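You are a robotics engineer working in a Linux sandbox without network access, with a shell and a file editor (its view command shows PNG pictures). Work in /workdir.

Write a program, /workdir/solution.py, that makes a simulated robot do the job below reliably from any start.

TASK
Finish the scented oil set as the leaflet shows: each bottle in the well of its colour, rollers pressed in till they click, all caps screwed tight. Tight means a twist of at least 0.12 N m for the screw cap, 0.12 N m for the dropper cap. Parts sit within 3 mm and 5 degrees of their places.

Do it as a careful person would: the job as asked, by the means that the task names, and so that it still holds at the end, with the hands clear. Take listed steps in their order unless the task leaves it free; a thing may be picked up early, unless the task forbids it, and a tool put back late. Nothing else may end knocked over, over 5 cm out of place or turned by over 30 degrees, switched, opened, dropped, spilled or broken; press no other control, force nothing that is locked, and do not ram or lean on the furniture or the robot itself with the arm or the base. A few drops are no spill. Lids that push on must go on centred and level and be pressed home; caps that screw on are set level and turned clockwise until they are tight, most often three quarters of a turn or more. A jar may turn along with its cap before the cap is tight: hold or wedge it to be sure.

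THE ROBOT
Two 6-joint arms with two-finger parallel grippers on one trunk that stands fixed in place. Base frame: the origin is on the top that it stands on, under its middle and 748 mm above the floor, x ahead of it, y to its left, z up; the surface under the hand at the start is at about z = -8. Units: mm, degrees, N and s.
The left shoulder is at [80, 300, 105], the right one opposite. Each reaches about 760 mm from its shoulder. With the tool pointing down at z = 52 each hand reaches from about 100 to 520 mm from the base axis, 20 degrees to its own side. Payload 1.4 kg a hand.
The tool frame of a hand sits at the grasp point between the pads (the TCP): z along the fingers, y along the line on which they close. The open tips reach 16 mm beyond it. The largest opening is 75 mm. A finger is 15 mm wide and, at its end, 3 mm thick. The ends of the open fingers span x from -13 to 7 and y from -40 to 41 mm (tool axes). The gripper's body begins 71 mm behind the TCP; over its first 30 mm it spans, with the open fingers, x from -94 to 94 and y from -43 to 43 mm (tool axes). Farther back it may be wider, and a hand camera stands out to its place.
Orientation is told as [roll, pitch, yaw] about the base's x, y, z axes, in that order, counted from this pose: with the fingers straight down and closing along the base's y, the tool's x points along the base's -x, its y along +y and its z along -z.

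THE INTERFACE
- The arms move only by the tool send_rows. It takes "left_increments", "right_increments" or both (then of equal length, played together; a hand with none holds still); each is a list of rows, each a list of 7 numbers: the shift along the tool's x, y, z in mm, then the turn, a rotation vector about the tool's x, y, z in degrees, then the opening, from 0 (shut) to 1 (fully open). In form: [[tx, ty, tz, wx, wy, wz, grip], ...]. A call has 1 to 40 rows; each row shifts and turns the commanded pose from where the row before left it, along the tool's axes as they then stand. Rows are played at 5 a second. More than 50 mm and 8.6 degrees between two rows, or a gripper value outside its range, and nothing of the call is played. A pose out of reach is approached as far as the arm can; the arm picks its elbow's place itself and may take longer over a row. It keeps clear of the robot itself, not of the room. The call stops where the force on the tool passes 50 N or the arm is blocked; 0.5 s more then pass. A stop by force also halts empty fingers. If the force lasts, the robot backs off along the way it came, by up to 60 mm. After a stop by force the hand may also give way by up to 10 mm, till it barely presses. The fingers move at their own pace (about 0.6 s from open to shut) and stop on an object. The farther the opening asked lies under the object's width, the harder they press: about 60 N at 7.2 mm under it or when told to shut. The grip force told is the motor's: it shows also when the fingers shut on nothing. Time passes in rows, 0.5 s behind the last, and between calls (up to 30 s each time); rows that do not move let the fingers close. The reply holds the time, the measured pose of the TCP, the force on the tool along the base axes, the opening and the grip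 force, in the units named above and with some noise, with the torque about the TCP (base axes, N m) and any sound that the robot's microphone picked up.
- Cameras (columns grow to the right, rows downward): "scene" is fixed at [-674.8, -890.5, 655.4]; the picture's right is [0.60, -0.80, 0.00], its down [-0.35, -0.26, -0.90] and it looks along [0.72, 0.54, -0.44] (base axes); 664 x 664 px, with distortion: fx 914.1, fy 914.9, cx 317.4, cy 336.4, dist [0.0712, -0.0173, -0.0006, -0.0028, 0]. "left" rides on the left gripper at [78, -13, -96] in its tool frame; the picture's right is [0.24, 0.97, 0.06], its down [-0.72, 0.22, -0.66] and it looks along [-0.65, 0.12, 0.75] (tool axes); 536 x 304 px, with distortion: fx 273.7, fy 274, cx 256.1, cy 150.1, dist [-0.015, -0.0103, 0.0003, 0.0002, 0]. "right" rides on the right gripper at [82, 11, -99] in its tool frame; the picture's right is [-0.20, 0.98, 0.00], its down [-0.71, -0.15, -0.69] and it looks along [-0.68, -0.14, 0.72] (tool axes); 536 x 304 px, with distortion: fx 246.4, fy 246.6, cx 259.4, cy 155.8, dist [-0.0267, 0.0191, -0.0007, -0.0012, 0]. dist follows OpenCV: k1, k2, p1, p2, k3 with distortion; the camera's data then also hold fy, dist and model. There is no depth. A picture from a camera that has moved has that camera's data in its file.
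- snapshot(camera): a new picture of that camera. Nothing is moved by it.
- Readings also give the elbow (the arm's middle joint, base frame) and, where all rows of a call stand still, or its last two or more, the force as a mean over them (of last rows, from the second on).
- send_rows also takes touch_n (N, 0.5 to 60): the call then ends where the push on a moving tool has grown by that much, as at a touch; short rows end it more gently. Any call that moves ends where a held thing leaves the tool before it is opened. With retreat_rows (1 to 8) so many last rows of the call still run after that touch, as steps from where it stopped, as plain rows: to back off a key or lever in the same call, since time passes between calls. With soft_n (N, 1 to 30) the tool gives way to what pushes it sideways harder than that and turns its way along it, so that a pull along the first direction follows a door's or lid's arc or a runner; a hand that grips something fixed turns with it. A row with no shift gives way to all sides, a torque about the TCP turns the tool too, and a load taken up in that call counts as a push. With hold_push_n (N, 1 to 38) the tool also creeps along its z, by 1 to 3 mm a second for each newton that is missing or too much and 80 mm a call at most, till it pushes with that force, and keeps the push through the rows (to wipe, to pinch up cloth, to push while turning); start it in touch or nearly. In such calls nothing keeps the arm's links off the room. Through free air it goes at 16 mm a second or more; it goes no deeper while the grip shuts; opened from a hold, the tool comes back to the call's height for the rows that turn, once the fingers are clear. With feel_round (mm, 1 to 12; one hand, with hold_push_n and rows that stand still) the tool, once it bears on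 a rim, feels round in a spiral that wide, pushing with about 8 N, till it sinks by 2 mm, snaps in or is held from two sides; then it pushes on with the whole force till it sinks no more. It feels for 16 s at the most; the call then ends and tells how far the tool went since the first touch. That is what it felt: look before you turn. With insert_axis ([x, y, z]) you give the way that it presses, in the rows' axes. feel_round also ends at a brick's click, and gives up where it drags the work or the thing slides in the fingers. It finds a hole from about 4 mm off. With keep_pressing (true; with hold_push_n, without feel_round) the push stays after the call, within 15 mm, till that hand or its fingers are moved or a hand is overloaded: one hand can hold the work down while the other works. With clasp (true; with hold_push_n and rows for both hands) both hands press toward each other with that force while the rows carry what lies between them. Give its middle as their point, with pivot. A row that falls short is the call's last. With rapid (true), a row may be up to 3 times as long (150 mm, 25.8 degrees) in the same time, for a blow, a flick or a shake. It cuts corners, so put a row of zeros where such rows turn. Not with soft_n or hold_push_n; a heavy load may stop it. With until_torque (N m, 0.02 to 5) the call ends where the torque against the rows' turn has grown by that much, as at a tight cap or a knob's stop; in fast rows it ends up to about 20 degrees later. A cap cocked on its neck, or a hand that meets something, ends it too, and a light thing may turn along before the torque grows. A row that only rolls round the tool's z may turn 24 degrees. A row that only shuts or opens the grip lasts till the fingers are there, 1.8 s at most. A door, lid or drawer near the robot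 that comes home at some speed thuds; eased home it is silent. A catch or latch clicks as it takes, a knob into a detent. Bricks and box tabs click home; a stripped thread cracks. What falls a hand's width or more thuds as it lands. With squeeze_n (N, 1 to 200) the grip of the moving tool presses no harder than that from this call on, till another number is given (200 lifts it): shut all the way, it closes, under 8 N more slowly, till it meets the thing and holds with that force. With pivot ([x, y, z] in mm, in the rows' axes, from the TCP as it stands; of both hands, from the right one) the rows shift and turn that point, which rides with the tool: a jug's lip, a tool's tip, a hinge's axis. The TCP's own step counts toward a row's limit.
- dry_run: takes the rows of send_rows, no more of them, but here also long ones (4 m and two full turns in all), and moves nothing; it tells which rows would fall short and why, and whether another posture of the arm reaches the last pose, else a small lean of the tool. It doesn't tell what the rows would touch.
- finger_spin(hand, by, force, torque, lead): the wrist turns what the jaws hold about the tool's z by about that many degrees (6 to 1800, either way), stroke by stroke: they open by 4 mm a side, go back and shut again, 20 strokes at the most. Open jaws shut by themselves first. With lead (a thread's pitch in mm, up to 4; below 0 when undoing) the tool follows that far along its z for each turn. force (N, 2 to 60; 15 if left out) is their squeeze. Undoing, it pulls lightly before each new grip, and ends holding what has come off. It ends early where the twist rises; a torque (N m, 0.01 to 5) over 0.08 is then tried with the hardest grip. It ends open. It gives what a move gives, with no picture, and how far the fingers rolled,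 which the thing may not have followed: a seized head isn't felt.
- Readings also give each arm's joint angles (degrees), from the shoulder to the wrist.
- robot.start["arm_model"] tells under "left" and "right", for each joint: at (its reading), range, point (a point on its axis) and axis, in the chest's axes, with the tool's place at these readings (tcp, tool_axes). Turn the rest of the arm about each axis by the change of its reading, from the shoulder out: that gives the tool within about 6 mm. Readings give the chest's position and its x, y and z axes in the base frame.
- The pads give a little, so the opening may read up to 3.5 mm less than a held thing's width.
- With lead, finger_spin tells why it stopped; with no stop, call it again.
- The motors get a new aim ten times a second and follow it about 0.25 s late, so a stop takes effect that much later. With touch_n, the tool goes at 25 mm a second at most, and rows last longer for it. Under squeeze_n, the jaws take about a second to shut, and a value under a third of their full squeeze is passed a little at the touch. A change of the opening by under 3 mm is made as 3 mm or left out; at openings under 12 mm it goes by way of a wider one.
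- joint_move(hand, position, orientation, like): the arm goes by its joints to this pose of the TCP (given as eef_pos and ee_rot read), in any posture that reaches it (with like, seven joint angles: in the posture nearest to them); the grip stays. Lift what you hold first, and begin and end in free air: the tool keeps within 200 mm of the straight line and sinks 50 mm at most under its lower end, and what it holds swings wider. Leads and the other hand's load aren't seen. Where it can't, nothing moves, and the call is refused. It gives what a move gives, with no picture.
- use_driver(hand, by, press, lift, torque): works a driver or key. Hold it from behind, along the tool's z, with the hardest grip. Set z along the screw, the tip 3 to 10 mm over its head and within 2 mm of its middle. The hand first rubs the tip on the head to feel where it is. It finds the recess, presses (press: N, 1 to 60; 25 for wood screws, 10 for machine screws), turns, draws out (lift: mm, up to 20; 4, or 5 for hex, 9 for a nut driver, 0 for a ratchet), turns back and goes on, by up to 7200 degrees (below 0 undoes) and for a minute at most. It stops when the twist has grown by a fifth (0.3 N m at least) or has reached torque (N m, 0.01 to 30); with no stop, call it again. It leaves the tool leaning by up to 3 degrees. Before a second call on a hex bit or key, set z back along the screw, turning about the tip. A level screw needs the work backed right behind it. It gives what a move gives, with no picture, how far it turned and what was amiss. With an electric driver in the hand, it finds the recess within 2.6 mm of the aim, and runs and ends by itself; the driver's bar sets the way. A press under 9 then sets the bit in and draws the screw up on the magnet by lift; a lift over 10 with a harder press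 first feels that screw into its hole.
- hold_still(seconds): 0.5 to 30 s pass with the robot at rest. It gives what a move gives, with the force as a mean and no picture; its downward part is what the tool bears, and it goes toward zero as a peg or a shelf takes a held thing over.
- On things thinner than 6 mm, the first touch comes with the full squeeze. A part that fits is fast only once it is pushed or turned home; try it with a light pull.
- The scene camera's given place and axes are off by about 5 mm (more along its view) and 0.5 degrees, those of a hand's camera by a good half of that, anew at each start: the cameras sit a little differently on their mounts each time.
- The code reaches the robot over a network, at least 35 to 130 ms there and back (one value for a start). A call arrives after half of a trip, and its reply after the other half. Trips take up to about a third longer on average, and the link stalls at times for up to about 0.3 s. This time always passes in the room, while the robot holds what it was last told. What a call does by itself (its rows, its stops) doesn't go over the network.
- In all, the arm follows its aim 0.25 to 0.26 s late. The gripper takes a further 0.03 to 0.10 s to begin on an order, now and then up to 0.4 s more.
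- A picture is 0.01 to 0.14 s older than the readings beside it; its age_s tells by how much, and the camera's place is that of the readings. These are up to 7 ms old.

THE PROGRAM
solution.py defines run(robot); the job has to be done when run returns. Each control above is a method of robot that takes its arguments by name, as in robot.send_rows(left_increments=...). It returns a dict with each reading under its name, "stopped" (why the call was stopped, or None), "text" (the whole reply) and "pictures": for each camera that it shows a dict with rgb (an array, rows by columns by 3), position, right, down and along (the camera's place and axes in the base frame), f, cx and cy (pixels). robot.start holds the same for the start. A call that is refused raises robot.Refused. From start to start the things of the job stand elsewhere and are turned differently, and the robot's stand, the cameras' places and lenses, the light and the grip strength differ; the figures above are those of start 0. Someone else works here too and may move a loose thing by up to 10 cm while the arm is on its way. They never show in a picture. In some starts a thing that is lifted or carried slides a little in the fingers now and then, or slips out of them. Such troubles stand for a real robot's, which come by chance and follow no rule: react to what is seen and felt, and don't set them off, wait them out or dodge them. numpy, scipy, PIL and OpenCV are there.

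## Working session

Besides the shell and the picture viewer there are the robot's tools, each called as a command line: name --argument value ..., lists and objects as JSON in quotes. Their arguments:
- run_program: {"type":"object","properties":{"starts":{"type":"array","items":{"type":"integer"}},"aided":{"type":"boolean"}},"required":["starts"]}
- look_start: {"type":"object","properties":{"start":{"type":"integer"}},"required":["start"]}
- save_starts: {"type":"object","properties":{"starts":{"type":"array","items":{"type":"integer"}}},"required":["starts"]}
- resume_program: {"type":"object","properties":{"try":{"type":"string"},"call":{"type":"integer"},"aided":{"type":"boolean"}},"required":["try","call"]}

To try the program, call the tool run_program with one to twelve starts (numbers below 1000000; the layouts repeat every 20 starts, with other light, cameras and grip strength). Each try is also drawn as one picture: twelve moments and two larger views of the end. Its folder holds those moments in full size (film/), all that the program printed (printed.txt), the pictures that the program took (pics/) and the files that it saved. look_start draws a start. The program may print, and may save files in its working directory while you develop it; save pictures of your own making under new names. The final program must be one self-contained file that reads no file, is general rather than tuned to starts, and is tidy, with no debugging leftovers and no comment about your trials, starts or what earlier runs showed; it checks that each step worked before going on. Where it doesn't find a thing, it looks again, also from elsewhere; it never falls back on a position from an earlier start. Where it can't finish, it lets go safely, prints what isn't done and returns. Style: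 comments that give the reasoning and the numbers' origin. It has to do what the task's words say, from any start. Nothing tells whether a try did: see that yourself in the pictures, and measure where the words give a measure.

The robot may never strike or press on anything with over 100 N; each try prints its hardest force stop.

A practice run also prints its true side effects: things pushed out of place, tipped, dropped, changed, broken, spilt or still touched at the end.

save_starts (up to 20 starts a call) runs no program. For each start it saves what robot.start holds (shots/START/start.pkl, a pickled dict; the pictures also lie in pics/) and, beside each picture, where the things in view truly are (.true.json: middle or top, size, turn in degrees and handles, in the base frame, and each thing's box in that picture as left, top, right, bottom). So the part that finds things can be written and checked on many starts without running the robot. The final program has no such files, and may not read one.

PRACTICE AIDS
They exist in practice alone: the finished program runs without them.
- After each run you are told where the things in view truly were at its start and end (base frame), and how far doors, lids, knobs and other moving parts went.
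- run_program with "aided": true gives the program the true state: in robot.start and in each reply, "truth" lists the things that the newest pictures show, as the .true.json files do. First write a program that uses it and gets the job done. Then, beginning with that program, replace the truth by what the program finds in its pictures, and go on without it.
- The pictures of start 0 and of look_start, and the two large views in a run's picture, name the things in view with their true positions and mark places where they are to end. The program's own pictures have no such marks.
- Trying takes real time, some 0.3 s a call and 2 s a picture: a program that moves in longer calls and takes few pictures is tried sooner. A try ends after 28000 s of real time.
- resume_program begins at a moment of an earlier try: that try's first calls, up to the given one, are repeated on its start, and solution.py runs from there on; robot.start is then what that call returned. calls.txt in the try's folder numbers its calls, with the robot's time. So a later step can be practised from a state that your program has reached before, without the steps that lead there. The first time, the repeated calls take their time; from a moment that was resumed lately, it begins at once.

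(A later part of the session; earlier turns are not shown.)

```bash
cd /workdir && cat src/f_rig.py src/h_plan.py
```

```text
# ----------------------------------------------------------------------------------------
# Moving the arms among the things. For this an arm is a cloud of balls (x, y, z, radius).
# ----------------------------------------------------------------------------------------
def row_of_balls(a, b, radius, pitch):
    count = int(norm(np.subtract(b, a)) / pitch) + 2
    return np.linspace([*a, radius], [*b, radius], count)


# A finger with its pad at y = 0, in rows: z, half its thickness, and where its slanted edge is.
FINGER_BALLS = np.vstack([row_of_balls((7.3 - half, half, z), (edge + half, half, z), half, 3 + 1.5 * half)
                          for z, half, edge in ((14, 1.5, -3.5), (9.5, 1.8, -7.5), (4, 2.2, -12.5),
                                                (-3, 2.7, -19), (-11, 3.3, -26), (-20, 5, -35),
                                                (-30, 7, -46), (-41, 10, -62), (-55, 12, -95))])
PALM_BALLS = np.vstack([np.stack(grid([-80, -60, -40, -20, 2], [-42, -21, 0, 21, 42], [-72], [17]), 1),
                        row_of_balls((-44, 0, -105), (-44, 0, -185), 39, 30), [(-76, 0, -98, 25)]])
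LINK_BALLS = [np.array([(10, 0, 0, 65)]), row_of_balls((0, 0, 50), (0, 0, UPPER_ARM), 52, 45),
              row_of_balls((20, 0, 55), (*FOREARM[:1], 0, FOREARM[1]), 46, 45),
              np.array([(0, 0, 0, 54), (45, 0, -25, 44), (55, 0, -WRIST_DROP, 49)])]
JOINT_SETS = np.array(list(itertools.product((0, 1), repeat=6)))
SCATTER = 0.1  # degrees by which a joint that moves misses its mark
SOFT = {"soft_n": 30}  # near things the tool gives way; it also keeps to its rows better so
ROOM = 18  # mm to keep from things on the way, as the arm cuts corners


def mirrored(hand, q):
    """A posture of the right arm, for either arm."""
    return np.array(q, float) if hand == "right" else np.multiply(q, [-1, 1, 1, 1, -1, -1]) + [0, 0, 0, 0, 180.0, 0]


def carried(pose, balls):
    centres = apply(pose, balls[:, :3])
    return np.concatenate([centres, np.broadcast_to(balls[:, 3:], centres.shape[:-1] + (1,))], -1)


def thinned(balls):
    """All the big balls and a third of the others."""
    radii = balls.reshape(-1, *balls.shape[-2:])[0, :, 3]
    return balls[..., (radii > 20) | (np.arange(len(radii)) % 3 == 0), :]


def gap_to_bodies(balls, bodies, most=40.0):
    """For each cloud of balls, its least distance from the bodies, up to a limit."""
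    gaps = np.full(balls.shape[:-1], float(most))
    centres, radii = balls[..., :3], balls[..., 3]
    low, high = (centres - radii[..., None]).min((0, 1)), (centres + radii[..., None]).max((0, 1))
    for shape, pose in bodies:
        corners = apply(pose, shape.bounds.corners)
        if np.any(corners.min(0) > high + most) or np.any(corners.max(0) < low - most):
            continue
        outside = np.maximum(corners.min(0) - centres, centres - corners.max(0)).max(-1)
        near = outside - radii < gaps
        own = apply(inv(pose), centres[near])
        gap = np.min([solid.gap(own) for solid in shape.solids], 0) * norm(pose[:3, 0])
        gaps[near] = np.minimum(gaps[near], gap - radii[near])
    return gaps.min(-1)


def room_at(points, bodies, most=40.0):
    return gap_to_bodies(np.insert(points, 3, 0, axis=-1).reshape(-1, 1, 4), bodies, most).reshape(points.shape[:-1])


def gap_between(balls, others):
    a, b = balls[..., :3], np.swapaxes(others[..., :3], -1, -2)
    apart = np.sqrt(np.sum(a * a, -1, keepdims=True) + np.sum(b * b, -2, keepdims=True) - 2 * a @ b)
    return (apart - balls[..., None, 3] - others[..., None, :, 3]).min((-1, -2))


class Rig:
    """Both arms with their cameras, and what is known of the room."""

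    def __init__(self, robot):
        self.robot, self.world = robot, World(robot.start)
        self.arms = {hand: Arm(robot, hand, self.world.set_posture) for hand in SIDE}
        self.random = np.random.default_rng(0)  # so that a second try differs from the first
        self.trails = {hand: [] for hand in SIDE}  # the postures by which each arm came

    def look(self, hand):
        view = View(hand, self.robot.snapshot(camera=hand)["pictures"][hand], dict(self.world.postures))
        self.world.enter(view)
        return view

    def catch_up(self):
        """Return to the present after going over older pictures."""
        for arm in self.arms.values():
            arm.report()

    def heard(self, sound):
        return any(sound in arm.sounds for arm in self.arms.values())

    def forget_sounds(self):
        for arm in self.arms.values():
            arm.sounds = ""

    def load(self, hand):
        return next((thing for thing in self.world.known() if thing.carrier == hand), None)

    def hand_balls(self, hand, width):
        """The gripper and its camera, in the tool's axes."""
        camera = apply(self.world.mount(hand), -13 * Z)
        finger = FINGER_BALLS + [0, width / 2, 0, 0]
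        return np.vstack([finger, finger * [1, -1, 1, 1], PALM_BALLS, [(*camera, 28)],
                          row_of_balls((0, 0, -125), camera, 13, 25)])

    def arm_balls(self, hand, q, width, load=None, as_read=False):
        """The balls of the arm's near links, of its forearm, and of all beyond that."""
        frames, held = (links if as_read else self.world.frames)(hand, q), [self.hand_balls(hand, width)]
        for solid in load.shape.solids if load else []:
            ends = apply(self.world.sized(self.world.own_pose(load)), np.outer(np.sort(solid.corners[:, 2])[[0, -1]], Z))
            held.append(row_of_balls(*ends, norm(solid.corners[:, :2]).max(), 8))
        clouds = [carried(frame, balls) for frame, balls in zip(frames[:4] + frames[5:], LINK_BALLS + [np.vstack(held)])]
        return np.concatenate(clouds[:2], -2), clouds[2], np.concatenate(clouds[3:], -2)

    def gap_to_robot(self, hand, q, width, load, as_read):
        """How far an arm stays from itself, the other arm and the stands. The robot judges that
        by the readings, with margins that dry runs show to be up to 25 mm wider than the balls."""
        other = self.arms[OTHER[hand]]
        near, forearm, far = map(thinned, self.arm_balls(hand, q, width, load, as_read))
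        theirs = thinned(np.vstack(self.arm_balls(other.hand, other.q, other.width, self.load(other.hand), as_read)))
        return np.min([gap_between(far, near) + (-3 if as_read else 10),
                       gap_between(np.concatenate([near, forearm, far], -2), theirs) - (28 if as_read else 10),
                       gap_to_bodies(far, ROBOT_BASE, 60) - 15 * as_read], 0)

    def clearance(self, hand, q, width=None, without=(), load=None, table=0.0):
        """For each posture, how far the arm stays from the table, the things and the robot."""
        if len(q) > 100:  # in batches, for memory's sake
            return np.concatenate([self.clearance(hand, half, width, without, load, table) for half in np.array_split(q, 2)])
        width = self.arms[hand].width if width is None else width
        outer = np.concatenate(self.arm_balls(hand, q, width, load)[1:], -2)
        loads = [thing for thing in self.world.known() if thing.carrier]
        # Ahead, whatever ends the free table may be a jar, and those are up to 160 mm tall.
        unexplored = np.max([on_map(self.world.table, outer[..., :3]) + 20, outer[..., 2] - 160, 450 - outer[..., 0]], 0)
        return np.min([gap_to_bodies(outer, self.world.bodies([*without, *loads])),
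                       (np.minimum(outer[..., 2] - table, unexplored) - outer[..., 3]).min(-1),
                       2 * norm(q[:, None] - self.arms[hand].barred).min(1) - 20,
                       *(self.gap_to_robot(hand, q, width, load, as_read) for as_read in (False, True))], 0)

    def route(self, hand, goal, room=ROOM):
        """The shortest free way to a posture: straight, or by higher or earlier postures."""
        ends = np.array([self.arms[hand].q, goal])
        end_gaps = self.clearance(hand, ends, load=self.load(hand))

        def is_free(q):
            # Where an end of the way is close to something, the way may be so near that end.
            needed = (end_gaps - 3 + 0.5 * norm(q[:, None] - ends)).min(1)
            return self.clearance(hand, q, load=self.load(hand)) >= np.minimum(room, needed)

        @functools.cache
        def leg_is_free(a, b):
            return is_free(np.linspace(stops[a], stops[b], int(lengths[a, b] / 2.5))).all()

        between = np.linspace(*ends, 5)
        raised = joints_for(hand, shift(z=[30, 70, 130])[:, None] @ links(hand, between)[-1]).reshape(-1, 6)
        high = [(swing, *fold, *wrist, q[5]) for q in between[::2] for swing in (q[0], q[0] / 3)
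                for fold in ((-15, 105), (5, 85)) for wrist in (q[3:5], (60, 90))]
        stops = np.clip(np.vstack([raised[np.isfinite(raised).all(1)], high, *self.trails[hand][-8:]]), JOINT_LOW, JOINT_HIGH)
        stops = np.vstack([ends, stops[is_free(stops)]])
        lengths = norm(stops[:, None] - stops) + 10
        while True:
            before, way = dijkstra(lengths, indices=0, return_predecessors=True)[1], [1]
            if before[1] < 0 and room == ROOM:
                return self.route(hand, goal, ROOM / 2.5)
            if before[1] < 0:
                raise NoWay(f"no free way for the {hand} arm")
            while way[0]:
                way.insert(0, before[way[0]])
            blocked = next((leg for leg in zip(way, way[1:]) if not leg_is_free(*leg)), None)
            if not blocked:
                return list(stops[way[1:]])
            lengths[blocked] = np.inf

    def go(self, hand, q):
        arm = self.arms[hand]
        if not arm.aim_known:
            with contextlib.suppress(self.robot.Refused):
                arm.jump(np.clip(arm.q, JOINT_LOW, JOINT_HIGH))
        way = self.route(hand, q)
        self.trails[hand] += way
        arm.follow(way + [q])

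    def park(self, hand):
        q = mirrored(hand, [-40, -25, 110, 70, 90, 0])
        if norm(q - self.arms[hand].q) > 5:
            self.go(hand, q)
            with contextlib.suppress(self.robot.Refused):
                self.arms[hand].jump(q)

    def park_both(self):
        with contextlib.suppress(NoWay):  # the right arm may be in its way
            self.park("left")
        self.park("right")
        self.park("left")

    def leaned(self, hand, tool):
        """The posture for a tool pose. Where the wrist can't bend that far, the tool leans outward."""
        q = self.world.joints(hand, tool)
        for _ in range(6):
            over = np.nan_to_num(np.maximum(q[..., 3] - JOINT_HIGH[3] + 0.5, 0))
            hinge = shift(*np.moveaxis(tool[..., :3, 3], -1, 0)) @ turn("z", q[..., 0])
            tool = hinge @ turn("y", -0.55 * over) @ inv(hinge) @ tool
            q = self.world.joints(hand, tool)
        return q

    def nearest_posture(self, hand, tool):
        q = self.leaned(hand, tool)
        if np.min(joint_room(q)) < -3:
            raise NoWay(f"out of the {hand} arm's reach")
        return q

    def slide(self, hand, tool, step=8.0, **options):
        """Take the tool straight to a pose, by so many millimetres or degrees a row."""
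        start = self.world.tool(hand)
        way = as_six(inv(start) @ tool)
        shares = np.linspace(0, 1, int(norm(way) / step) + 2)[1:]
        path = self.nearest_posture(hand, start @ nudge(np.outer(shares, way)))
        self.arms[hand].follow(list(path), **SOFT, **options)

    def miss(self, hand, tool, point):
        """How far a point of the tool is from where this pose has it, and the turn that is left."""
        now = self.world.tool(hand)
        return np.append(apply(tool, point) - apply(now, point), as_six(tool @ inv(now))[3:])

    def steer(self, hand, tool, tolerance, point, **options):
        """One step to a pose. Each joint that moves adds scatter, so only those worth it are
        moved. The tolerance is for x, y and z of a point of the tool, and the turns about these."""
        arm, error = self.arms[hand], self.miss(hand, tool, point) / tolerance
        effect = np.hstack([levers(hand, arm.q, point) * RAD, joint_axes(links(hand, arm.q))[1]]) / tolerance
        effects = effect.T * JOINT_SETS[1:, None]
        steps = np.linalg.pinv(effects, 1e-3) @ error
        left = norm((effects @ steps[..., None])[..., 0] - error) ** 2 + SCATTER ** 2 * np.sum(effects ** 2, (1, 2))
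        left += 1e3 * (joint_room(arm.q + steps) < min(0.5, joint_room(arm.q) - 0.01))
        arm.follow([arm.q + steps[left.argmin()]], **SOFT, **options)

    def settle(self, hand, tool, tolerance, point, tries=8):
        """Steer till the tool is within the tolerance. Returns whether it was so at once."""
        for steps in range(tries):
            if norm(self.miss(hand, tool, point) / tolerance) < 1:
                break
            self.steer(hand, tool, tolerance, point)
        log("  settle", steps, self.miss(hand, tool, point))  # DEV
        return steps == 0

    def viewpoints(self, hand, target, distances, slants):
        """Postures that show a point a little above the middle of the picture, beyond the
        fingers, and the camera's places. `slants` are angles of the sight from the vertical."""
        around, slant, roll, distance = grid(np.arange(0, 360, 20), slants, np.arange(0, 360, 30), distances)
        cameras = (shift(*target) @ turn("z", around) @ turn("x", 180 + slant) @ turn("z", roll)
                   @ shift(z=-distance) @ turn("x", -15))
        q = self.world.joints(hand, cameras @ inv(self.world.mount(hand)))
        good = joint_room(q) > 3
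        return q[good], cameras[good, :3, 3]

    def go_to_best(self, hand, q, merits, headroom=0.0, room=ROOM):
        """Go to the best of the postures that is free. Returns whether there was one."""
        ranked = q[np.argsort(-merits)[:np.isfinite(merits).sum()]]
        for first in range(0, min(len(ranked), 900), 30):
            batch = ranked[first:first + 30]
            for posture in batch[self.clearance(hand, batch, table=headroom) > room][:1]:
                with contextlib.suppress(NoWay):
                    self.go(hand, posture)
                    return True
        return False


# ----------------------------------------------------------------------------------------
# Choosing grips. The small parts lie on their sides and have to end upright. The hand
# takes them leaning one way and sets them down leaning the other way.
# ----------------------------------------------------------------------------------------
Grip = collections.namedtuple("Grip", "held width opening liking")  # held: thing in tool axes
Hold = collections.namedtuple("Hold", "merit hand grip spin")  # spin: about the thing's axis
Carry = collections.namedtuple("Carry", "merit take give thing colour spare")
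GOOD_ENOUGH = 7.5  # the merit of a carry with some mm of room and some degrees for the joints
TIP_MIDDLE, TIP_HALF = (1.0, 0, D["fz"]), 4.9
# Where a thing is gripped: height on its axis, how much lower the tips reach when they
# come from above, how far past the axis when they come from the side, and the radius there.
GRIP_PLACES = {"roller": (3.9, 2.7, 5.2, D["h_r"]), "cap": (19, 7, 8, D["c_r"]), "dropper": (9, 4.5, 8.5, D["d_r"]),
               **dict.fromkeys(COLOURS, (46, 8, 8, D["b_half"])), "marigold": (49, 8, 10, D["m_half"])}
RISE = 50  # mm that the hand comes straight down, and goes straight up again
LEANS = [0, 15, 30, 40, 46, 52, 58, 64, 72, 90, 105, 120, 135, 180]


def side_grip(kind, scale, lean, slack):
    """The pads on opposite sides, with the thing's top leaning toward the camera."""
    height, lower, bite, radius = np.multiply(GRIP_PLACES[kind], scale)
    sine, cosine = np.sin(lean * RAD), np.cos(lean * RAD)
    past = (bite - TIP_HALF) * sine + TIP_HALF * (1 - abs(cosine)) * np.sign(sine)
    held = shift(*TIP_MIDDLE) @ turn("y", 180 - lean) @ shift(past, 0, lower * cosine - height)
    return Grip(held, 2 * radius, 2 * radius + slack, slack / 4 - abs(lean) / 40 * (kind in COLOURS))


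def all_grips(kind, scale):
    leans = sorted({sign * lean for lean in LEANS for sign in (1, -1)})[1:]
    grips = [side_grip(kind, scale, lean, slack) for lean in leans for slack in (11, 5)]
    if kind in ("roller", "cap"):  # end to end, for one that lies along a wall
        low, high = scale * np.sort(SHAPES[kind].bounds.corners[:, 2])[[0, -1]]
        pads = shift(*TIP_MIDDLE) @ shift(z=-scale * GRIP_PLACES[kind][2])
        grips += [Grip(pads @ turn("x", side) @ shift(z=-(low + high) / 2), high - low, high - low + slack, slack / 4 - 2)
                  for side in (90, -90) for slack in (11, 5)]
    return grips


def holds(rig, thing, pose, grips, rise=RISE):
    """For each hand and grip, the best way to hold a thing at a pose and to lift it from there.
    The merit counts room for the hand, room for the joints and jaws that close level."""
    world, best = rig.world, {}
    spins = turn("z", np.arange(0, 360, 90 if thing.kind in COLOURS else 10))
    tools = pose @ spins @ inv([grip.held for grip in grips])[:, None]
    tools = shift(z=[0, 10, rise / 2, rise])[:, None, None] @ tools
    skew = np.abs(tools[0, ..., 2, 1])
    for hand in SIDE:
        q = world.joints(hand, tools)
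        room = np.minimum(joint_room(q[:2]).min(0), joint_room(q[2:]).min(0) + 8)
        # The other camera tells most if it can look along the line on which the jaws close.
        facing = np.abs(tools[0, ..., :3, 1] @ unit(shoulder(OTHER[hand]) - pose[:3, 3]))
        merits = np.minimum(room, 16) / 8 - 8 * skew + facing * (pose[2, 2] > 0.9) - np.abs(q[0, ..., 4] - 90) / 90
        for index, grip in enumerate(grips):
            balls = carried(tools[0, index], rig.hand_balls(hand, grip.opening))
            usable = np.nonzero((room[index] > 1) & (skew[index] < 0.4) & (tools[0, index, :, 2, 2] < -0.2)
                                & ((balls[..., 2] - balls[..., 3]).min(1) > 0.3))[0]
            if len(usable):
                gaps = rig.clearance(hand, q[:, index, usable].reshape(-1, 6), grip.opening, [thing], table=-4)
                gaps = gaps.reshape(4, -1).min(0)
                merit = np.where(gaps > 0.8, merits[index, usable] + 2 * np.log(np.clip(gaps, 0.8, 9)), -np.inf)
                if merit.max() > -np.inf:
                    best[hand, index] = Hold(merit.max(), hand, grip, spins[usable[merit.argmax()]])
    return best


def best_carry(first, second):
    """The best grip that serves at two poses: its merit and its two holds, or None."""
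    pairs = [(min(a.merit, b.merit) + (a.merit + b.merit) / 4 + a.grip.liking, a, b)
             for key, a in first.items() if (b := second.get(key))]
    return max(pairs, key=lambda pair: pair[0], default=None)


def spare_places(rig, thing, goal):
    """Poses on open table where a thing can be put down for a new grip, the likeliest first:
    near the way to its goal, and with its lower end away from the arm that takes it there."""
    world = rig.world
    places = np.stack(grid(np.arange(120, 481, 30), np.arange(-540, 541, 30), [0]), 1)
    room = np.minimum(room_at(places + 10 * Z, world.bodies([thing]), 90), on_map(world.table, places) - 50)
    upright = thing.kind in COLOURS and world.pose(thing)[2, 2] > 0.5
    rests = [rigid(world.sized(np.eye(4)) @ rest) for rest in resting_poses(thing.kind, 30) if abs(rest[2, 2] - upright) < 0.1]
    place, rest = grid(np.nonzero(room > (72 if thing.kind == "dropper" else 42))[0], range(len(rests)))
    poses, places = shift(*places[place].T) @ np.array(rests)[rest], places[place]
    first, last = (min(map(shoulder, SIDE), key=lambda foot: norm(foot - pose[:3, 3])) for pose in (world.pose(thing), goal))
    stretch = np.maximum(norm(places - first) - 420, 0) + np.maximum(np.abs(norm(places - last) - 360) - 80, 0)
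    merits = (room[place] / 30 + 1.5 * np.sum(poses[:, :3, 2] * unit(last - places), 1) - stretch / 40
              - norm(places - goal[:3, 3]) / 400 + 1.5 * rig.random.random(len(poses)))
    return poses[np.argsort(-merits)[:30]]


def plan_carry(rig, options, seats, loose):
    """The best carry, out of pairs of a thing and a colour's seat. Where no grip serves at both
    ends, the thing goes to a spare place; where there is no grip at all, its neighbour does."""
    world = rig.world

    def holds_at(thing, pose, rise=RISE):
        return holds(rig, thing, pose, all_grips(thing.kind, world.scale), rise)

    here, there, plans = {}, {}, []
    for thing, colour in options:
        if thing not in here:
            here[thing] = holds_at(thing, world.pose(thing))
        if colour not in there:
            there[colour] = holds_at(thing, seat_pose(world, seats[colour]), seats[colour].entry + 25)
        if direct := best_carry(here[thing], there[colour]):
            plans.append(Carry(*direct, thing, colour, None))
    thing, colour = max(options, key=lambda option: len(here[option[0]]))
    goal = seat_pose(world, seats[colour])
    if not here[thing]:
        neighbours = [(norm(world.middle(other) - world.middle(stuck)), other) for stuck in here
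                      for other in loose if other not in here and other.anchor is not None]
        for distance, thing in sorted(neighbours, key=lambda pair: pair[0]):
            here[thing], there[colour] = holds_at(thing, world.pose(thing)) if distance < 110 else {}, None
            if here[thing]:
                break
    for pose in spare_places(rig, thing, goal) if here[thing] else []:
        if any(plan.merit > GOOD_ENOUGH for plan in plans):
            break
        between = holds_at(thing, pose)
        if first := best_carry(here[thing], between):
            second = first if there[colour] is None else best_carry(between, there[colour])
            plans.append(Carry(min(first[0], second[0] if second else -20) - 2, *first[1:], thing, None, pose))
    if not plans:
        raise NoWay(f"no grip on the {options[0][0].kind}")
    best = max(plans, key=lambda plan: plan.merit)
    log("plan", best.thing.kind, world.middle(best.thing).round(), best.merit, best.take.hand, "lean", round(np.arctan2(best[1].grip.held[0, 2], -best[1].grip.held[2, 2]) / RAD), "slack", round(best[1].grip.opening - best[1].grip.width), "w", round(best[1].grip.width), best[1].merit, best[2].merit, len(plans), best.colour or best.spare[:2, 3].round())  # DEV
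    return best
```

```bash
cd /workdir && cat src/i_skill.py src/j_fasten.py
```

```text
# ----------------------------------------------------------------------------------------
# Taking things and putting them down.
# ----------------------------------------------------------------------------------------
CARRY_SQUEEZE = 25  # N
# How well the pose of a thing is known between the pads, and on a bottle.
IN_HAND, ON_BOTTLE = [1.2, 0.25, 1.2, 0.7, 1.5, 0.7], [0.6, 0.6, 2, 0, 0, 0]
# Where a thing goes: a pose in its host's axes, and the height over it at which the two meet.
Seat = collections.namedtuple("Seat", "host offset entry")


class Lost(Setback):
    """A thing isn't where it was: it has been moved, or it has slipped from the fingers."""

    def __init__(self, thing):
        super().__init__(f"the {thing.kind} isn't where it was")
        self.thing = thing


def seat_pose(world, seat):
    return world.pose(seat.host) @ seat.offset


def table_seat(world, rack, pose):
    return Seat(rack, inv(world.pose(rack)) @ pose, 0)


def approach(rig, thing, hold):
    """Bring the open fingers down round a thing, with a look at it at every stage."""
    world, hand = rig.world, hold.hand

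    def tool(height):
        return shift(z=height) @ world.pose(thing) @ hold.spin @ inv(hold.grip.held)

    top = apply(world.sized(world.pose(thing)), thing.shape.bounds.corners)[:, 2].max()
    clear = top - apply(tool(0), TIP_MIDDLE)[2] + 9
    rig.park(OTHER[hand])
    rig.go(hand, rig.nearest_posture(hand, tool(clear + 25)))
    rig.arms[hand].grip(hold.grip.opening)
    for height in (clear, 0):
        score = track(world, observe(rig, hand), thing)
        if score is not None and score < SEEN:
            raise Lost(thing)
        if not height:
            rig.settle(hand, tool(clear), (1.5, 1.5, 3, 2, 2, 2), TIP_MIDDLE)
        rig.slide(hand, tool(height + 1.5), 5)
    track(world, observe(rig, hand), thing)
    rig.settle(hand, tool(0), (0.9, 0.9, 0.8, 2, 2, 2), TIP_MIDDLE)


def check_held(rig, thing, hold):
    if not -5 < rig.arms[hold.hand].width - hold.grip.width < 2:  # the pads give a little
        raise Lost(thing)


def close_on(rig, thing, hold, squeeze):
    rig.arms[hold.hand].grip(0, squeeze_n=squeeze)
    check_held(rig, thing, hold)


def pick_up(rig, thing, hold):
    world, hand = rig.world, hold.hand
    approach(rig, thing, hold)
    close_on(rig, thing, hold, CARRY_SQUEEZE)
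    log("gripped", rig.arms[hand].width, hold.grip.width)  # DEV
    # The pads centre and square the thing. In their own plane it stays as it was.
    pads = shift(*TIP_MIDDLE)
    off = as_six(inv(world.tool(hand) @ pads) @ world.pose(thing) @ hold.spin @ inv(hold.grip.held) @ pads)
    held = pads @ nudge(off * [1, 0, 1, 0, 1, 0]) @ inv(pads) @ hold.grip.held
    world.put(thing, held, IN_HAND, hand)
    rig.slide(hand, shift(z=RISE + 20) @ world.tool(hand))


def watch(rig, hand, point):
    """Bring the other camera to where it sees a point under this hand, best along the line on
    which the jaws close: it then shows just what the hand's own camera can't tell."""
    world, other = rig.world, OTHER[hand]
    q, eyes = rig.viewpoints(other, point, [190, 230, 280, 340, 420, 520], [40, 52, 64, 74])
    bodies = world.bodies([thing for thing in world.known() if norm((world.middle(thing) - point)[:2]) < 12])
    shown = np.mean([~hidden(spot, eyes, bodies + world.gripper(hand), 0) for spot in point + circle(7, 0, 6)], 0)
    sight = np.abs(unit(eyes - point) @ world.tool(hand)[:3, 1])
    return rig.go_to_best(other, q, 8 * shown + 4 * sight - norm(eyes - point) / 50 - norm(q - rig.arms[other].q) / 200, room=25)


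def find_in_hand(world, views, thing):
    """Start afresh on a held thing, which may have slid and swung between the pads."""
    tool, others = world.tool(thing.carrier), world.bodies([thing])
    pads, pose = tool @ shift(z=10), world.sized(world.pose(thing))
    stayed, slid = (match(views, thing.shape, pads @ turn("y", np.arange(-swing, swing + 1, 3)) @ inv(pads) @ pose,
                          others, reach, 0.75, tool[:3, [0, 2]].T) for swing, reach in ((3, 1.5), (42, 12)))
    log("  inhand", stayed.score, slid.score, as_six(inv(pads) @ rigid(slid.pose) @ inv(rigid(pose)) @ pads)[[0, 2, 4]])  # DEV
    pose = slid.pose if slid.score > max(1.15 * stayed.score, 0.8 * SEEN) else pose
    world.put(thing, inv(tool) @ rigid(pose), IN_HAND, thing.carrier)


def line_up(rig, thing, hold, seat, cameras):
    """Hold a thing just over its seat, as the cameras see the two."""
    world, hand = rig.world, hold.hand
    for round_ in range(3):
        views = [observe(rig, camera) for camera in cameras]
        for view in views:
            world.enter(view)
            if seat.host.kind != "rack":
                track(world, view, seat.host)
            if view.hand != hand:
                world.fit_fingers(view, hand)
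        if not round_:
            find_in_hand(world, views, thing)
        for view in views:
            world.enter(view)
            track(world, view, thing)
        tool = shift(z=seat.entry + 4) @ seat_pose(world, seat) @ hold.spin @ inv(world.own_pose(thing))
        if rig.settle(hand, tool, (1.5, 1.5, 2, 1.5, 1.5, 1.2), foot_of(world, thing)):
            break
        cameras = cameras[:1]


def foot_of(world, thing):
    """A held thing's lower end, in the tool's axes."""
    return apply(world.own_pose(thing), world.scale * thing.shape.bounds.corners[:, 2].min() * Z)


def height_over(world, thing, seat):
    return world.pose(thing)[2, 3] - seat_pose(world, seat)[2, 3]


def lower(rig, thing, hold, seat):
    """Lower a held thing till it bears. Just over the opening it goes on only when it is centred.
    Returns its height over the seat."""
    world, hand, foot = rig.world, hold.hand, foot_of(rig.world, thing)
    seated = seat_pose(world, seat) @ hold.spin @ inv(world.own_pose(thing))
    target, leeway = height_over(world, thing, seat), 0.4
    if target < seat.entry - 1:
        seated = shift(*-rig.miss(hand, seated, foot)[:2]) @ seated
    while target > -9 and (height := height_over(world, thing, seat)) < target + 4:
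        if height < seat.entry - 2.5:
            target -= 3
        elif height < seat.entry - 0.5 or norm(rig.miss(hand, seated, foot)[:2]) < leeway + max(height - seat.entry - 2, 0):
            target -= 1.2
        else:
            leeway += 0.06
        rig.steer(hand, shift(z=target) @ seated, (0.35, 0.35, 0.6, 0.8, 0.8, 0.8), foot,
                  contact=rig.arms[hand].lead_for(3 * Z, foot) * (height < seat.entry + 2))
        log("  lower", target, height_over(world, thing, seat), rig.miss(hand, seated, foot)[[0, 1, 3, 4, 5]], rig.arms[hand].sounds)  # DEV
    return height_over(world, thing, seat)


def tap_round(rig, thing, hold, seat):
    """A thing bears on the rim: tap it down at places ever farther out, each time with a little
    sideways rub, till it sinks. The fits leave less play than the cameras can resolve."""
    world, arm, foot = rig.world, rig.arms[hold.hand], foot_of(rig.world, thing)
    seated = seat_pose(world, seat) @ hold.spin @ inv(world.own_pose(thing))
    rim = min(height_over(world, thing, seat), seat.entry + 2)
    for count in range(22):
        around = turn("z", 137.5 * count)  # the golden angle spreads them evenly
        here, there = -rig.miss(arm.hand, seated, foot)[:3] * [1, 1, 0], apply(around, 0.45 * count ** 0.5 * X)
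        rub = apply(around, 0.7 * Y)
        way = np.array([here + 2 * Z, there - rub + 2 * Z, there - rub + Z, there - rub, there - Z, there + rub - 2 * Z, there - 4 * Z])
        arm.follow(list(rig.nearest_posture(arm.hand, shift(*(way + rim * Z).T) @ seated)), contact=None, **SOFT)
        log("  tap", there[:2], height_over(world, thing, seat), -rig.miss(arm.hand, seated, foot)[:2])  # DEV
        if height_over(world, thing, seat) < rim - 1.7:
            return True
    return False


def rock(rig, thing, hold, seat):
    """A thing that has entered may jam. Rock it round its foot, with a light push."""
    world, arm, foot = rig.world, rig.arms[hold.hand], foot_of(rig.world, thing)
    seated = seat_pose(world, seat) @ hold.spin @ inv(world.own_pose(thing))
    around = turn("z", 90 * np.arange(9))
    tilts = around @ turn("x", [1, 1.5, 2, 2.5, 3, 3.5, 3.5, 3.5, 0]) @ inv(around)
    tools = shift(*apply(world.tool(arm.hand), foot)) @ tilts @ shift(*-apply(seated, foot)) @ seated
    arm.follow(list(rig.nearest_posture(arm.hand, tools)), push=arm.lead_for(-4 * Z, foot), contact=None, **SOFT)
    log("  rock", height_over(world, thing, seat))  # DEV


def insert(rig, thing, hold, seat):
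    """Bring a lined-up thing down into its seat. Returns whether it is in far enough to stay."""
    height = lower(rig, thing, hold, seat)
    rim = max(height, seat.entry)
    if height > seat.entry - max(2.5, seat.entry / 4):
        if not tap_round(rig, thing, hold, seat):
            return False
        height = lower(rig, thing, hold, seat)
    for _ in range(3):
        if height > 2:
            rock(rig, thing, hold, seat)
            height = lower(rig, thing, hold, seat)
    return height < min(5.5, rim - 2.2)


def put_down(rig, thing, hold, seat):
    """Line a held thing up over its seat and lower it till it bears."""
    world, hand = rig.world, hold.hand
    above = shift(z=seat.entry) @ seat_pose(world, seat) @ hold.spin @ inv(world.own_pose(thing))
    rig.park(OTHER[hand])
    rig.go(hand, rig.nearest_posture(hand, shift(z=28) @ above))
    rig.slide(hand, shift(z=13) @ above, 5)
    if not seat.entry:
        line_up(rig, thing, hold, seat, [hand])
        lower(rig, thing, hold, seat)
        return
    watched = watch(rig, hand, apply(world.tool(hand), foot_of(world, thing)) - 5 * Z)
    for _ in range(3):
        check_held(rig, thing, hold)
        line_up(rig, thing, hold, seat, [OTHER[hand], hand] if watched else [hand])
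        if insert(rig, thing, hold, seat):
            log("down", thing.kind, height_over(world, thing, seat))  # DEV
            return
        rig.slide(hand, shift(z=seat.entry + 7 - height_over(world, thing, seat)) @ world.tool(hand), 3)
    raise Setback(f"the {thing.kind} doesn't go in")


def put_back(rig, thing, hold, seat):
    """Return a thing to where it was taken, for a fresh grip."""
    with contextlib.suppress(NoWay):
        rig.park(OTHER[hold.hand])
    with contextlib.suppress(NoWay):
        rig.slide(hold.hand, shift(z=RISE) @ rig.world.tool(hold.hand))
    put_down(rig, thing, hold, seat)
    let_go(rig, hold.hand)
    rig.world.put(thing, seat_pose(rig.world, seat), ON_TABLE)


def relax(rig, hand):
    """Stop pressing, or the hand would spring away as it opens."""
    rig.arms[hand].follow([rig.arms[hand].q], contact=None, **SOFT)


def let_go(rig, hand):
    world, arm, thing = rig.world, rig.arms[hand], rig.load(hand)
    relax(rig, hand)
    if thing:
        world.put(thing, world.pose(thing), ON_TABLE)
    arm.grip(arm.width + 9)
    rig.slide(hand, shift(z=RISE) @ world.tool(hand), 6)


# ----------------------------------------------------------------------------------------
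# Pressing and screwing, with a grip from straight above: the wrist is too soft for it aslant.
# ----------------------------------------------------------------------------------------
FULL_SQUEEZE = 200  # N; this lifts the limit
MOST_PUSH = 42  # N: push fits take up to 32, friction takes some, and the robot stops at 50
TIGHT = 2 * 0.12  # N m: twice what is asked, as the reading scatters by 0.03
PITCH, THREAD = 2.1, 7.3  # mm that a cap sinks in one turn, and in all
SPIN_STEP = 6  # degrees a row


def stack_of(world, thing):
    """A bottle with all that is on it."""
    return [other for other in world.known() if other.kind not in ("rack", "holder")
            and norm((world.middle(other) - world.middle(thing))[:2]) < 10]


def upright_stroke(rig, thing):
    """The holds of the hand that can turn a thing farthest, clockwise as seen from above.
    Their merit is the room that the joints have left for pushing."""
    world, strokes = rig.world, []
    grip = side_grip(thing.kind, world.scale, 0, 11)
    spins = turn("z", -np.arange(0, 720, SPIN_STEP))
    tools = world.pose(thing) @ spins @ inv(grip.held)
    for hand, arm in rig.arms.items():
        upright, q = world.joints(hand, tools), rig.leaned(hand, tools)
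        good = (joint_room(upright) > -4) & (joint_room(q) > 0.2) & (np.abs(q[:, 5]) < JOINT_HIGH[5] - 3)
        if good.any():
            good[good] = rig.clearance(hand, q[good], grip.opening, stack_of(world, thing)) > 6
        merits = np.minimum(joint_room(upright), joint_room(upright + arm.lead_for(-MOST_PUSH * Z, TIP_MIDDLE, q)))
        for run in np.split(np.arange(len(good)), np.nonzero(~good)[0]):
            worth = np.sum(good[run] * np.minimum(joint_room(upright[run]) + 6, 12)) if len(run) else 0
            strokes.append((worth, [Hold(merits[k], hand, grip, spins[k]) for k in run if good[k]]))
    stroke = max(strokes, key=lambda stroke: stroke[0])[1]
    log("stroke", len(stroke), stroke and stroke[0].hand, np.round([hold.merit for hold in stroke[::6]]))  # DEV
    if len(stroke) < 5:
        raise NoWay(f"no grip from above on the {thing.kind}")
    return stroke


def press_in(rig, thing):
    """Push a roller ever harder, till it is heard to snap in."""
    world, hold = rig.world, max(upright_stroke(rig, thing), key=lambda hold: hold.merit)
    arm = rig.arms[hold.hand]
    approach(rig, thing, hold)
    close_on(rig, thing, hold, FULL_SQUEEZE)
    tool = world.tool(hold.hand)

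    def push(force):
        tool[2, 3] = world.tool(hold.hand)[2, 3]
        q = rig.leaned(hold.hand, tool)
        arm.send([q + arm.droop + arm.lead_for(-force * Z, TIP_MIDDLE, q)])
        log("  press", force, rig.miss(hold.hand, tool, TIP_MIDDLE)[:2], tool[2, 3], arm.force, arm.sounds)  # DEV

    for force in np.linspace(3, MOST_PUSH, 14):
        push(force)
        if rig.heard("snap"):
            break
    for share in (1, 0.6, 0.3, 0):  # the arm is bent, and has to straighten before it lets go
        push(share * force)
    let_go(rig, hold.hand)
    if not rig.heard("snap"):
        raise Setback("the roller didn't click")


def twist(rig, thing, hold, angles):
    """Take the hand through angles about a cap's axis, clockwise from a hold, with a light push.
    Returns the torque that is read against it."""
    world, arm = rig.world, rig.arms[hold.hand]
    tools = world.pose(thing) @ turn("z", -np.array(angles)) @ hold.spin @ inv(hold.grip.held)
    tools[:, 2, 3] = world.tool(hold.hand)[2, 3]
    path = rig.leaned(hold.hand, tools)
    arm.follow(list(path), push=arm.lead_for(-3 * Z, TIP_MIDDLE, path), contact=None)
    return arm.moment[2]


def screw_on(rig, thing, tight_height):
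    """Turn a cap stroke by stroke, with a grip that slips before it can strip the thread. Once
    the torque rises, go on in small steps with the full grip. The square well holds the bottle."""
    world, stroke = rig.world, upright_stroke(rig, thing)
    hold, span = stroke[0], SPIN_STEP * (len(stroke) - 1)
    arm, idle, torques, turned, snug_at = rig.arms[hold.hand], [0.07] * 3, [0, 0], 0, -np.inf
    approach(rig, thing, hold)
    while turned < 1.5 * 360 * THREAD / PITCH:
        angle = squeeze = 0
        while angle < span and np.mean(torques[-2:]) < TIGHT:
            snug = turned + angle < snug_at + 12
            wanted = FULL_SQUEEZE if snug or turned > 360 * THREAD / PITCH else CARRY_SQUEEZE + 5
            if squeeze < wanted:
                close_on(rig, thing, hold, squeeze := wanted)
            angles = np.minimum(angle + (np.array([2]) if snug else SPIN_STEP * np.arange(1, 5)), span)
            reading, angle = twist(rig, thing, hold, angles), angles[-1]
            torques.append(reading - np.median(idle))  # what the free cap reads is the wrist's friction
            if torques[-1] > 0.07:
                snug_at = turned + angle
            else:
                idle.append(reading)
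            if snug and len(torques) > 16 and np.percentile(torques[-16:], 20) > 0.65 * TIGHT:
                torques += [TIGHT] * 2  # the pads slip, but well over what is asked
        log("  stroke", turned, angle, arm.width, np.median(idle), (100 * np.array(torques[-24:])).astype(int) if snug_at > turned else "", arm.sounds)  # DEV
        turned += angle
        pose = world.pose(thing)
        pose[2, 3] = max(pose[2, 3] - world.scale * PITCH * angle / 360, tight_height)
        world.put(thing, pose, ON_BOTTLE)
        if np.mean(torques[-2:]) >= TIGHT:
            return let_go(rig, hold.hand)
        relax(rig, hold.hand)
        arm.grip(hold.grip.opening)
        tools = np.array([pose @ back.spin @ inv(hold.grip.held) for back in stroke[::-1]])
        arm.follow(list(rig.leaned(hold.hand, tools)))
        rig.settle(hold.hand, tools[-1], (1, 1, 1.5, 2.5, 2.5, 4), TIP_MIDDLE)
    raise Setback(f"the {thing.kind} doesn't get tight")
```

```bash
cd /workdir && cat src/g_survey.py src/k_job.py
```

```text
# ----------------------------------------------------------------------------------------
# The first look round.
# ----------------------------------------------------------------------------------------
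HEADROOM = 75  # mm: while a bottle's place is unknown, the hands keep above its height
ON_TABLE = [2, 2, 0.2, 0, 0, 5]  # how well the pose of a thing is known when it has been found
SEEN, FOUND = 0.25, 0.3  # scores for a thing where it is expected, and for one that is sought


def sweep(rig, hand, offset=0.0):
    """Pictures straight down from 390 mm, higher than anything on the table. The wrist is
    cocked first to one side and then to the other, which covers all that the arm reaches."""
    postures = [(swing + offset, -20, 108, 76, 45, 100) for swing in range(-85, 46, 26)]
    postures += [(swing + offset, -20, 108, 76, 135, -100) for swing in range(45, -116, -20)]
    views = []
    rig.park(OTHER[hand])
    for q in postures:
        rig.go(hand, mirrored(hand, q))
        views.append(rig.look(hand))
    return views


def fit_rack(world, rack, view):
    """Calibrate by a picture if it shows the rack. Till an arm has seen the rack a few times,
    it may be off by more than half the wells' pitch, so the search widens step by step."""
    world.enter(view)
    doubt, pose, others = world.doubt(view, rack), world.sized(world.pose(rack)), world.bodies([rack])
    found = match([view], rack.shape, pose[None], others, 9, 1.5, every=3)
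    if found.score < 0.58 and doubt > 2.5:
        poses = variants("rack", pose, np.arange(-5, 6), (0.97, 1, 1.03))
        found = match([view], rack.shape, poses, others, 27, 1.5, every=3)
    if found.score < 0.52 and doubt > 10:
        found = find_rack(view) or found
    seen = found.score > 0.5 and found.count > 40 and norm(found.pose[:3, 3] - pose[:3, 3]) < 15 + 5 * doubt
    if seen:
        world.fit(view, {rack: found.pose})
    return seen


def circle_rack(rig, hand, rack, earlier):
    """Pictures of the rack from eight postures as unlike each other as can be, which tells the
    joints' errors apart. The hand stays above the bottles and short of the leaflet."""
    pose = rig.world.pose(rack)
    rig.park(OTHER[hand])
    q = rig.viewpoints(hand, apply(pose, D["rh"] * Z), [260, 300], [0, 20, 40])[0]
    far = rig.arm_balls(hand, q, 0)[2]
    q = q[(apply(inv(pose), far[..., :3])[..., 0] + far[..., 3]).max(1) < 150]
    views = [view for view in earlier if view.hand == hand]
    for _ in range(8 if len(q) else 0):
        unlike = norm((q[:, None] - [view.postures[hand].q for view in views]) * [2, 2, 2, 1, 1, 0.7])
        if rig.go_to_best(hand, q, unlike.min(1), HEADROOM + 12):
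            views.append(rig.look(hand))
            fit_rack(rig.world, rack, views[-1])
    return [view for view in views if view not in earlier]


def calibrate(rig):
    """Find the rack and learn the arms' errors from it. Returns it and the pictures."""
    world, fingers, views, sightings = rig.world, [], [], []
    for hand, arm in rig.arms.items():
        arm.jump(mirrored(hand, [0, -5, 100, 80, 90, 0]))
    for hand, arm in rig.arms.items():
        for opening in (75, 50, 25, 12):
            arm.grip(opening)
            fingers.append(rig.look(hand))
            world.fit_fingers(fingers[-1])
        arm.grip(0)
    for offset in (0, 11):
        views += sweep(rig, "left", offset) + sweep(rig, "right", offset)
        sightings = [(found, view) for view in views if (found := find_rack(view)) and found.score > 0.45]
        if sightings:
            break
    else:
        raise Setback("the rack wasn't found")
    found, view = max(sightings, key=lambda sighting: sighting[0].score)
    rack, vague = world.add("rack"), [30, 30, 0, 0, 0, 5]
    world.put(rack, rigid(found.pose), vague)
    world.enter(view)
    world.fit(view, {rack: found.pose})
    for view in sorted(views, key=lambda view: norm(view.eye - found.pose[:3, 3])):
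        fit_rack(world, rack, view)
    rig.catch_up()
    views = circle_rack(rig, "right", rack, views) + circle_rack(rig, "left", rack, views) + views
    with world.reconsidering():
        world.put(rack, world.pose(rack), vague)
        for view in fingers:
            world.fit_fingers(view)
        for view in views:
            fit_rack(world, rack, view)
    world.pin(rack)
    for view in views:
        world.enter(view)
    rig.catch_up()
    return rack, views


def map_room(world, rack, views):
    """Enter what is only in the way: the leaflet, the end of the free table and the holder."""
    world.fixtures += find_leaflet(views)
    world.table = free_table(table_maps(views, [], ["table"])["table"], world.pose(rack), world.bodies())
    for guess in guesses(world, "holder", views, 3)[:1]:
        log("holder", guess.score)  # DEV
        if guess.score > 0.3:
            world.put(world.add("holder"), rigid(guess.pose), [2, 2, 0, 0, 0, 1.5])


def read_labels(world, rack, views):
    """The middle of each colour's well, in the rack's axes. The wide well is marigold's."""
    pose, fits = world.sized(world.pose(rack)), collections.Counter()
    places = [k * D["wp"] for k in (1.5, 0.5, -0.5, -1.5)]
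    for y in places[:3]:
        spots = apply(pose, np.stack(grid(D["lx"] + np.array([-6, 6]), y + np.arange(-20, 21, 5), [D["rh"]]), 1))
        for view in best_views(views, spots.mean(0), [], 6):
            for colour in COLOURS[:3]:
                fits[colour, y] += pixels_at(view.colour(colour), view.project(spots)[0]).mean()
    order = max(itertools.permutations(COLOURS[:3]), key=lambda order: sum(fits[pair] for pair in zip(order, places)))
    log("labels", [int(v) for v in fits.values()])  # DEV
    return {colour: np.array([D["wx"], y, D["floor"]]) for colour, y in zip((*order, "marigold"), places)}


def track(world, view, thing):
    """Look for a thing near where it is expected, and correct the estimate by it.
    Returns how well it fits (0 to 1), or None if too little of it is in sight."""
    pose = world.sized(world.pose(thing))
    if thing.carrier:
        pads = world.tool(thing.carrier) @ shift(z=10)
        poses = pads @ turn("y", [0, -3, 3, -6, 6]) @ inv(pads) @ pose
    else:
        poses = variants(thing.kind, pose, [0, -3, 3])
    reach = min(2 + 2.5 * world.doubt(view, thing), 9)
    found = match([view], thing.shape, poses, world.bodies([thing]), reach, 0.5, view.pose[:3, :2].T)
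    world.surprise = 0  # DEV
    if found.count >= 15 and found.score > SEEN:
        world.fit(view, {thing: found.pose})
    log("  track", view.hand, thing.kind, np.array([found.score, found.edges, found.colour]), int(found.count), round(world.surprise), as_six(inv(rigid(pose)) @ world.pose(thing)))  # DEV
    return found.score if found.count >= 15 else None


def observe(rig, hand):
    """A new picture, with the arm's calibration brought up to date by the rack and the holder."""
    view = rig.look(hand)
    for thing in rig.world.known():
        if thing.kind in ("rack", "holder"):
            fit_rack(rig.world, thing, view)
    return view


def views_round(rig, point, distances, slant=38):
    """Pictures of a point from one side after another, for as long as more are asked for.
    `slant` is the best angle of sight from the vertical."""
    world, sides = rig.world, []
    headroom = HEADROOM * any(thing.kind in COLOURS and thing.anchor is None for thing in world.things)
    for hand in sorted(SIDE, key=lambda hand: abs(norm(shoulder(hand) - point) - 280)):
        rig.park(OTHER[hand])
        q, eyes = rig.viewpoints(hand, point, distances, slant + np.array([-26, -10, 2, 14]))
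        shown = np.mean([~hidden(spot, eyes, world.bodies(), -1) for spot in point + circle(8, 0, 6)], 0)
        while len(q):
            unlike = np.min([angle_between(eyes - point, side) for side in sides] + [70 + 0 * shown], 0)
            merits = (7 * shown + unlike / 15 - np.abs(angle_between(eyes - point, Z) - slant) / 15
                      - norm(eyes - point) / 40 - norm(q - rig.arms[hand].q) / 200)
            if not rig.go_to_best(hand, q, np.where(unlike > 10, merits, -np.inf), headroom):
                break
            view = observe(rig, hand)
            sides.append(view.eye - point)
            yield view


def confirm(rig, thing, point):
    """Look closely whether such a thing rests at a point, and if so, enter its pose. One picture
    may be spoilt by glare or by something in the way."""
    world, kind, views, misses = rig.world, thing.kind, [], 0
    poses = shift(*point[:2]) @ world.sized(np.eye(4)) @ resting_poses(kind, 10)
    for view in itertools.islice(views_round(rig, point, [165, 195, 235, 290, 360]), 5):
        found = best_pose([view], kind, poses, world.bodies(), 13, 1.0)
        log("confirm", kind, point.round(), np.array([found.score, found.edges, found.colour]), int(found.count), (apply(found.pose, MIDDLE[kind] * Z) - point).round(), round(heading(found.pose[:3, 2])))  # DEV
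        if found.score < 0.75 * FOUND:
            misses += 1 if views or found.score > 0.4 * FOUND else 2
            if misses > 1:
                break
            continue
        views.append(view)
        if len(views) > 2 and (found := best_pose(views, kind, poses, world.bodies(), 13, 1.0)).score > FOUND:
            world.put(thing, rigid(found.pose), ON_TABLE)
            for earlier in views[::-1]:
                world.enter(earlier)
                track(world, earlier, thing)
            rig.catch_up()
            return True
    return False


def find(rig, things, views):
    """Find lost things of one kind, from the likely places in some pictures."""
    world, kind, tried = rig.world, things[0].kind, []
    lost = [thing for thing in things if thing.anchor is None]
    for guess in guesses(world, kind, views, 24 if kind == "roller" else 10) if lost else []:
        point = apply(guess.pose, MIDDLE[kind] * Z)
        if lost and guess.score > 0.15 and len(tried) < 7 and all(norm(point - other) > 13 for other in tried):
            tried.append(world.middle(lost.pop()) if confirm(rig, lost[-1], point) else point)
    return not lost


def find_again(rig, thing):
    """Look for a thing that was moved or dropped: where it was, round there, then everywhere."""
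    if thing.last_seen is not None:
        place = thing.last_seen + LOOKS[thing.kind][1] * Z
        if confirm(rig, thing, place) or find(rig, [thing], list(itertools.islice(views_round(rig, place, [330, 380], 26), 5))):
            return True
    offset = rig.random.uniform(-10, 10)
    return find(rig, [thing], sweep(rig, "left", offset) + sweep(rig, "right", offset))


# ----------------------------------------------------------------------------------------
# The job, in the leaflet's order: bottles, rollers, screw caps, dropper cap.
# ----------------------------------------------------------------------------------------
PARTS = {**dict.fromkeys(COLOURS, 1), "cap": 3, "dropper": 1, "roller": 3}  # big ones are sought first
# Heights over a bottle's foot at which a part first meets it, rests loosely, and is home.
HEIGHTS = {"roller": (76, 69.3, 68), "cap": (77.3, 63.3, 63.3 - THREAD), "dropper": (122, 67.8, 67.8 - THREAD)}
IN_WELL = [0.35, 0.35, 0.1, 0.2, 0.2, 1.2]  # the play of a bottle in its well
TRIES = 14  # for each part, regrips included


class Job:
    def __init__(self, robot):
        self.rig = Rig(robot)
        self.world = self.rig.world
        self.troubles = (Setback, robot.Refused)
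        self.todo = {"bottle": list(COLOURS), "roller": list(COLOURS[:3]), "cap": list(COLOURS[:3]), "dropper": ["marigold"]}
        self.rack = self.wells = self.bottles = None
        self.loose = []  # the parts that aren't in place yet
        self.placed = {}  # the others, by step and colour

    def survey(self):
        self.rack, views = calibrate(self.rig)
        map_room(self.world, self.rack, views)
        self.wells = read_labels(self.world, self.rack, views)
        self.loose = [self.world.add(kind) for kind, count in PARTS.items() for _ in range(count)]
        self.bottles = {thing.kind: thing for thing in self.loose if thing.kind in COLOURS}
        for kind in PARTS:
            find(self.rig, [thing for thing in self.loose if thing.kind == kind], views)
        self.rig.park_both()

    def seat(self, step, colour):
        scale = self.world.scale
        if step == "bottle":
            return Seat(self.rack, shift(*scale * self.wells[colour]), scale * (D["rh"] - D["floor"]))
        meets, rests, _ = scale * np.array(HEIGHTS[step])
        return Seat(self.bottles[colour], shift(z=rests), meets - rests)

    def recentre(self, colour):
        """A bottle that has been touched may stand anywhere within its well's play."""
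        self.world.put(self.bottles[colour], seat_pose(self.world, self.seat("bottle", colour)), IN_WELL)

    def bring(self, step):
        """Carry whichever part is easiest, to its place or to where it can be gripped better."""
        rig, world = self.rig, self.world
        things = [thing for thing in self.loose if thing.kind == step or step == "bottle" and thing.kind in COLOURS]
        for thing in things:
            if thing.anchor is None and (step == "bottle" or thing.last_seen is not None
                                         or all(other.anchor is None for other in things)):
                find_again(rig, thing)
                rig.park_both()
        seats = {colour: self.seat(step, colour) for colour in self.todo[step]}
        options = [(thing, colour) for thing in things for colour in seats
                   if thing.anchor is not None and thing.kind in (step, colour)]
        if not options:
            raise Setback(f"no {step} was found")
        carry = plan_carry(rig, options, seats, self.loose)
        thing, origin = carry.thing, world.pose(carry.thing)
        rig.forget_sounds()
        pick_up(rig, thing, carry.take)
        try:
            put_down(rig, thing, carry.give, seats[carry.colour] if carry.colour else table_seat(world, self.rack, carry.spare))
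        except (Lost, Slipped):
            raise
        except self.troubles:
            put_back(rig, thing, carry.take, table_seat(world, self.rack, origin))
            raise
        let_go(rig, carry.give.hand)
        if carry.colour:
            self.loose.remove(thing)
            self.placed[step, carry.colour] = thing
        else:
            world.put(thing, carry.spare, ON_TABLE)

    def measure(self, step, colour):
        """Look at a part that was put in place. Returns how high it is over where it rests loosely."""
        world, thing = self.world, self.placed[step, colour]
        self.recentre(colour)
        seat, scores = self.seat(step, colour), []
        world.put(thing, seat_pose(world, seat), [0.6, 0.6, 1 if step == "bottle" else 5, 0, 0, 1.5])
        for view in itertools.islice(views_round(self.rig, world.middle(thing) + 8 * Z, [180, 230, 290], 58), 4):
            if step != "bottle":
                track(world, view, seat.host)
            scores.append(track(world, view, thing) or 0)
            if sum(score > SEEN for score in scores) == 2:
                self.rig.park_both()
                log("measure", step, colour, height_over(world, thing, seat))  # DEV
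                return height_over(world, thing, seat)
        raise Lost(thing)

    def finish(self, step, colour):
        """Press or screw a part home, and make sure that it is."""
        rig, thing = self.rig, self.placed[step, colour]
        height = self.measure(step, colour)
        if step == "bottle":
            if height > 2:
                raise Setback(f"the {colour} bottle isn't down in its well")
        elif step == "roller":
            if not rig.heard("snap"):
                press_in(rig, thing)
        else:
            depth = self.world.scale * THREAD
            screw_on(rig, thing, self.world.pose(thing)[2, 3] - height - depth)
            if self.measure(step, colour) > 2.5 - depth:
                raise Setback(f"the {colour} bottle's {step} is tight too high up")
        self.recentre(colour)
        self.todo[step].remove(colour)

    def recover(self, trouble):
        """Empty the hands and take them out of the way. What has gone astray counts as lost."""
        print(f"Setback: {trouble}")
        log("SETBACK", trouble)  # DEV
        astray = [self.rig.load(hand) for hand in SIDE] + [getattr(trouble, "thing", None)]
        for thing in filter(None, astray):
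            self.world.lose(thing)
            self.placed = {key: other for key, other in self.placed.items() if other is not thing}
            self.loose += [thing] * (thing not in self.loose)
        for hand in SIDE:
            with contextlib.suppress(*self.troubles):
                if self.world.tool(hand)[2, 3] < 130:
                    let_go(self.rig, hand)
        with contextlib.suppress(*self.troubles):
            self.rig.park_both()

    def do_one(self, step):
        for _ in range(TRIES):
            try:
                colour = next((colour for colour in self.todo[step] if (step, colour) in self.placed), None)
                if colour:
                    return self.finish(step, colour)
                self.rig.park_both()
                checkpoint(self, "JOB " + step)  # DEV
                self.bring(step)
            except self.troubles as trouble:
                self.recover(trouble)
        raise Setback(f"gave up on a {step}")

    def work(self):
        if self.rack is None:  # DEV
            self.survey()
        for step, colours in self.todo.items():
            while colours:
                self.do_one(step)
        self.rig.park_both()


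def run(robot):
    job = Job(robot)
    try:
        job.work()
    except job.troubles as trouble:
        job.recover(trouble)
    left = [f"{step} ({colour})" for step, colours in job.todo.items() for colour in colours]
    print("Not done: " + ", ".join(left) if left else "The set is finished.")
```

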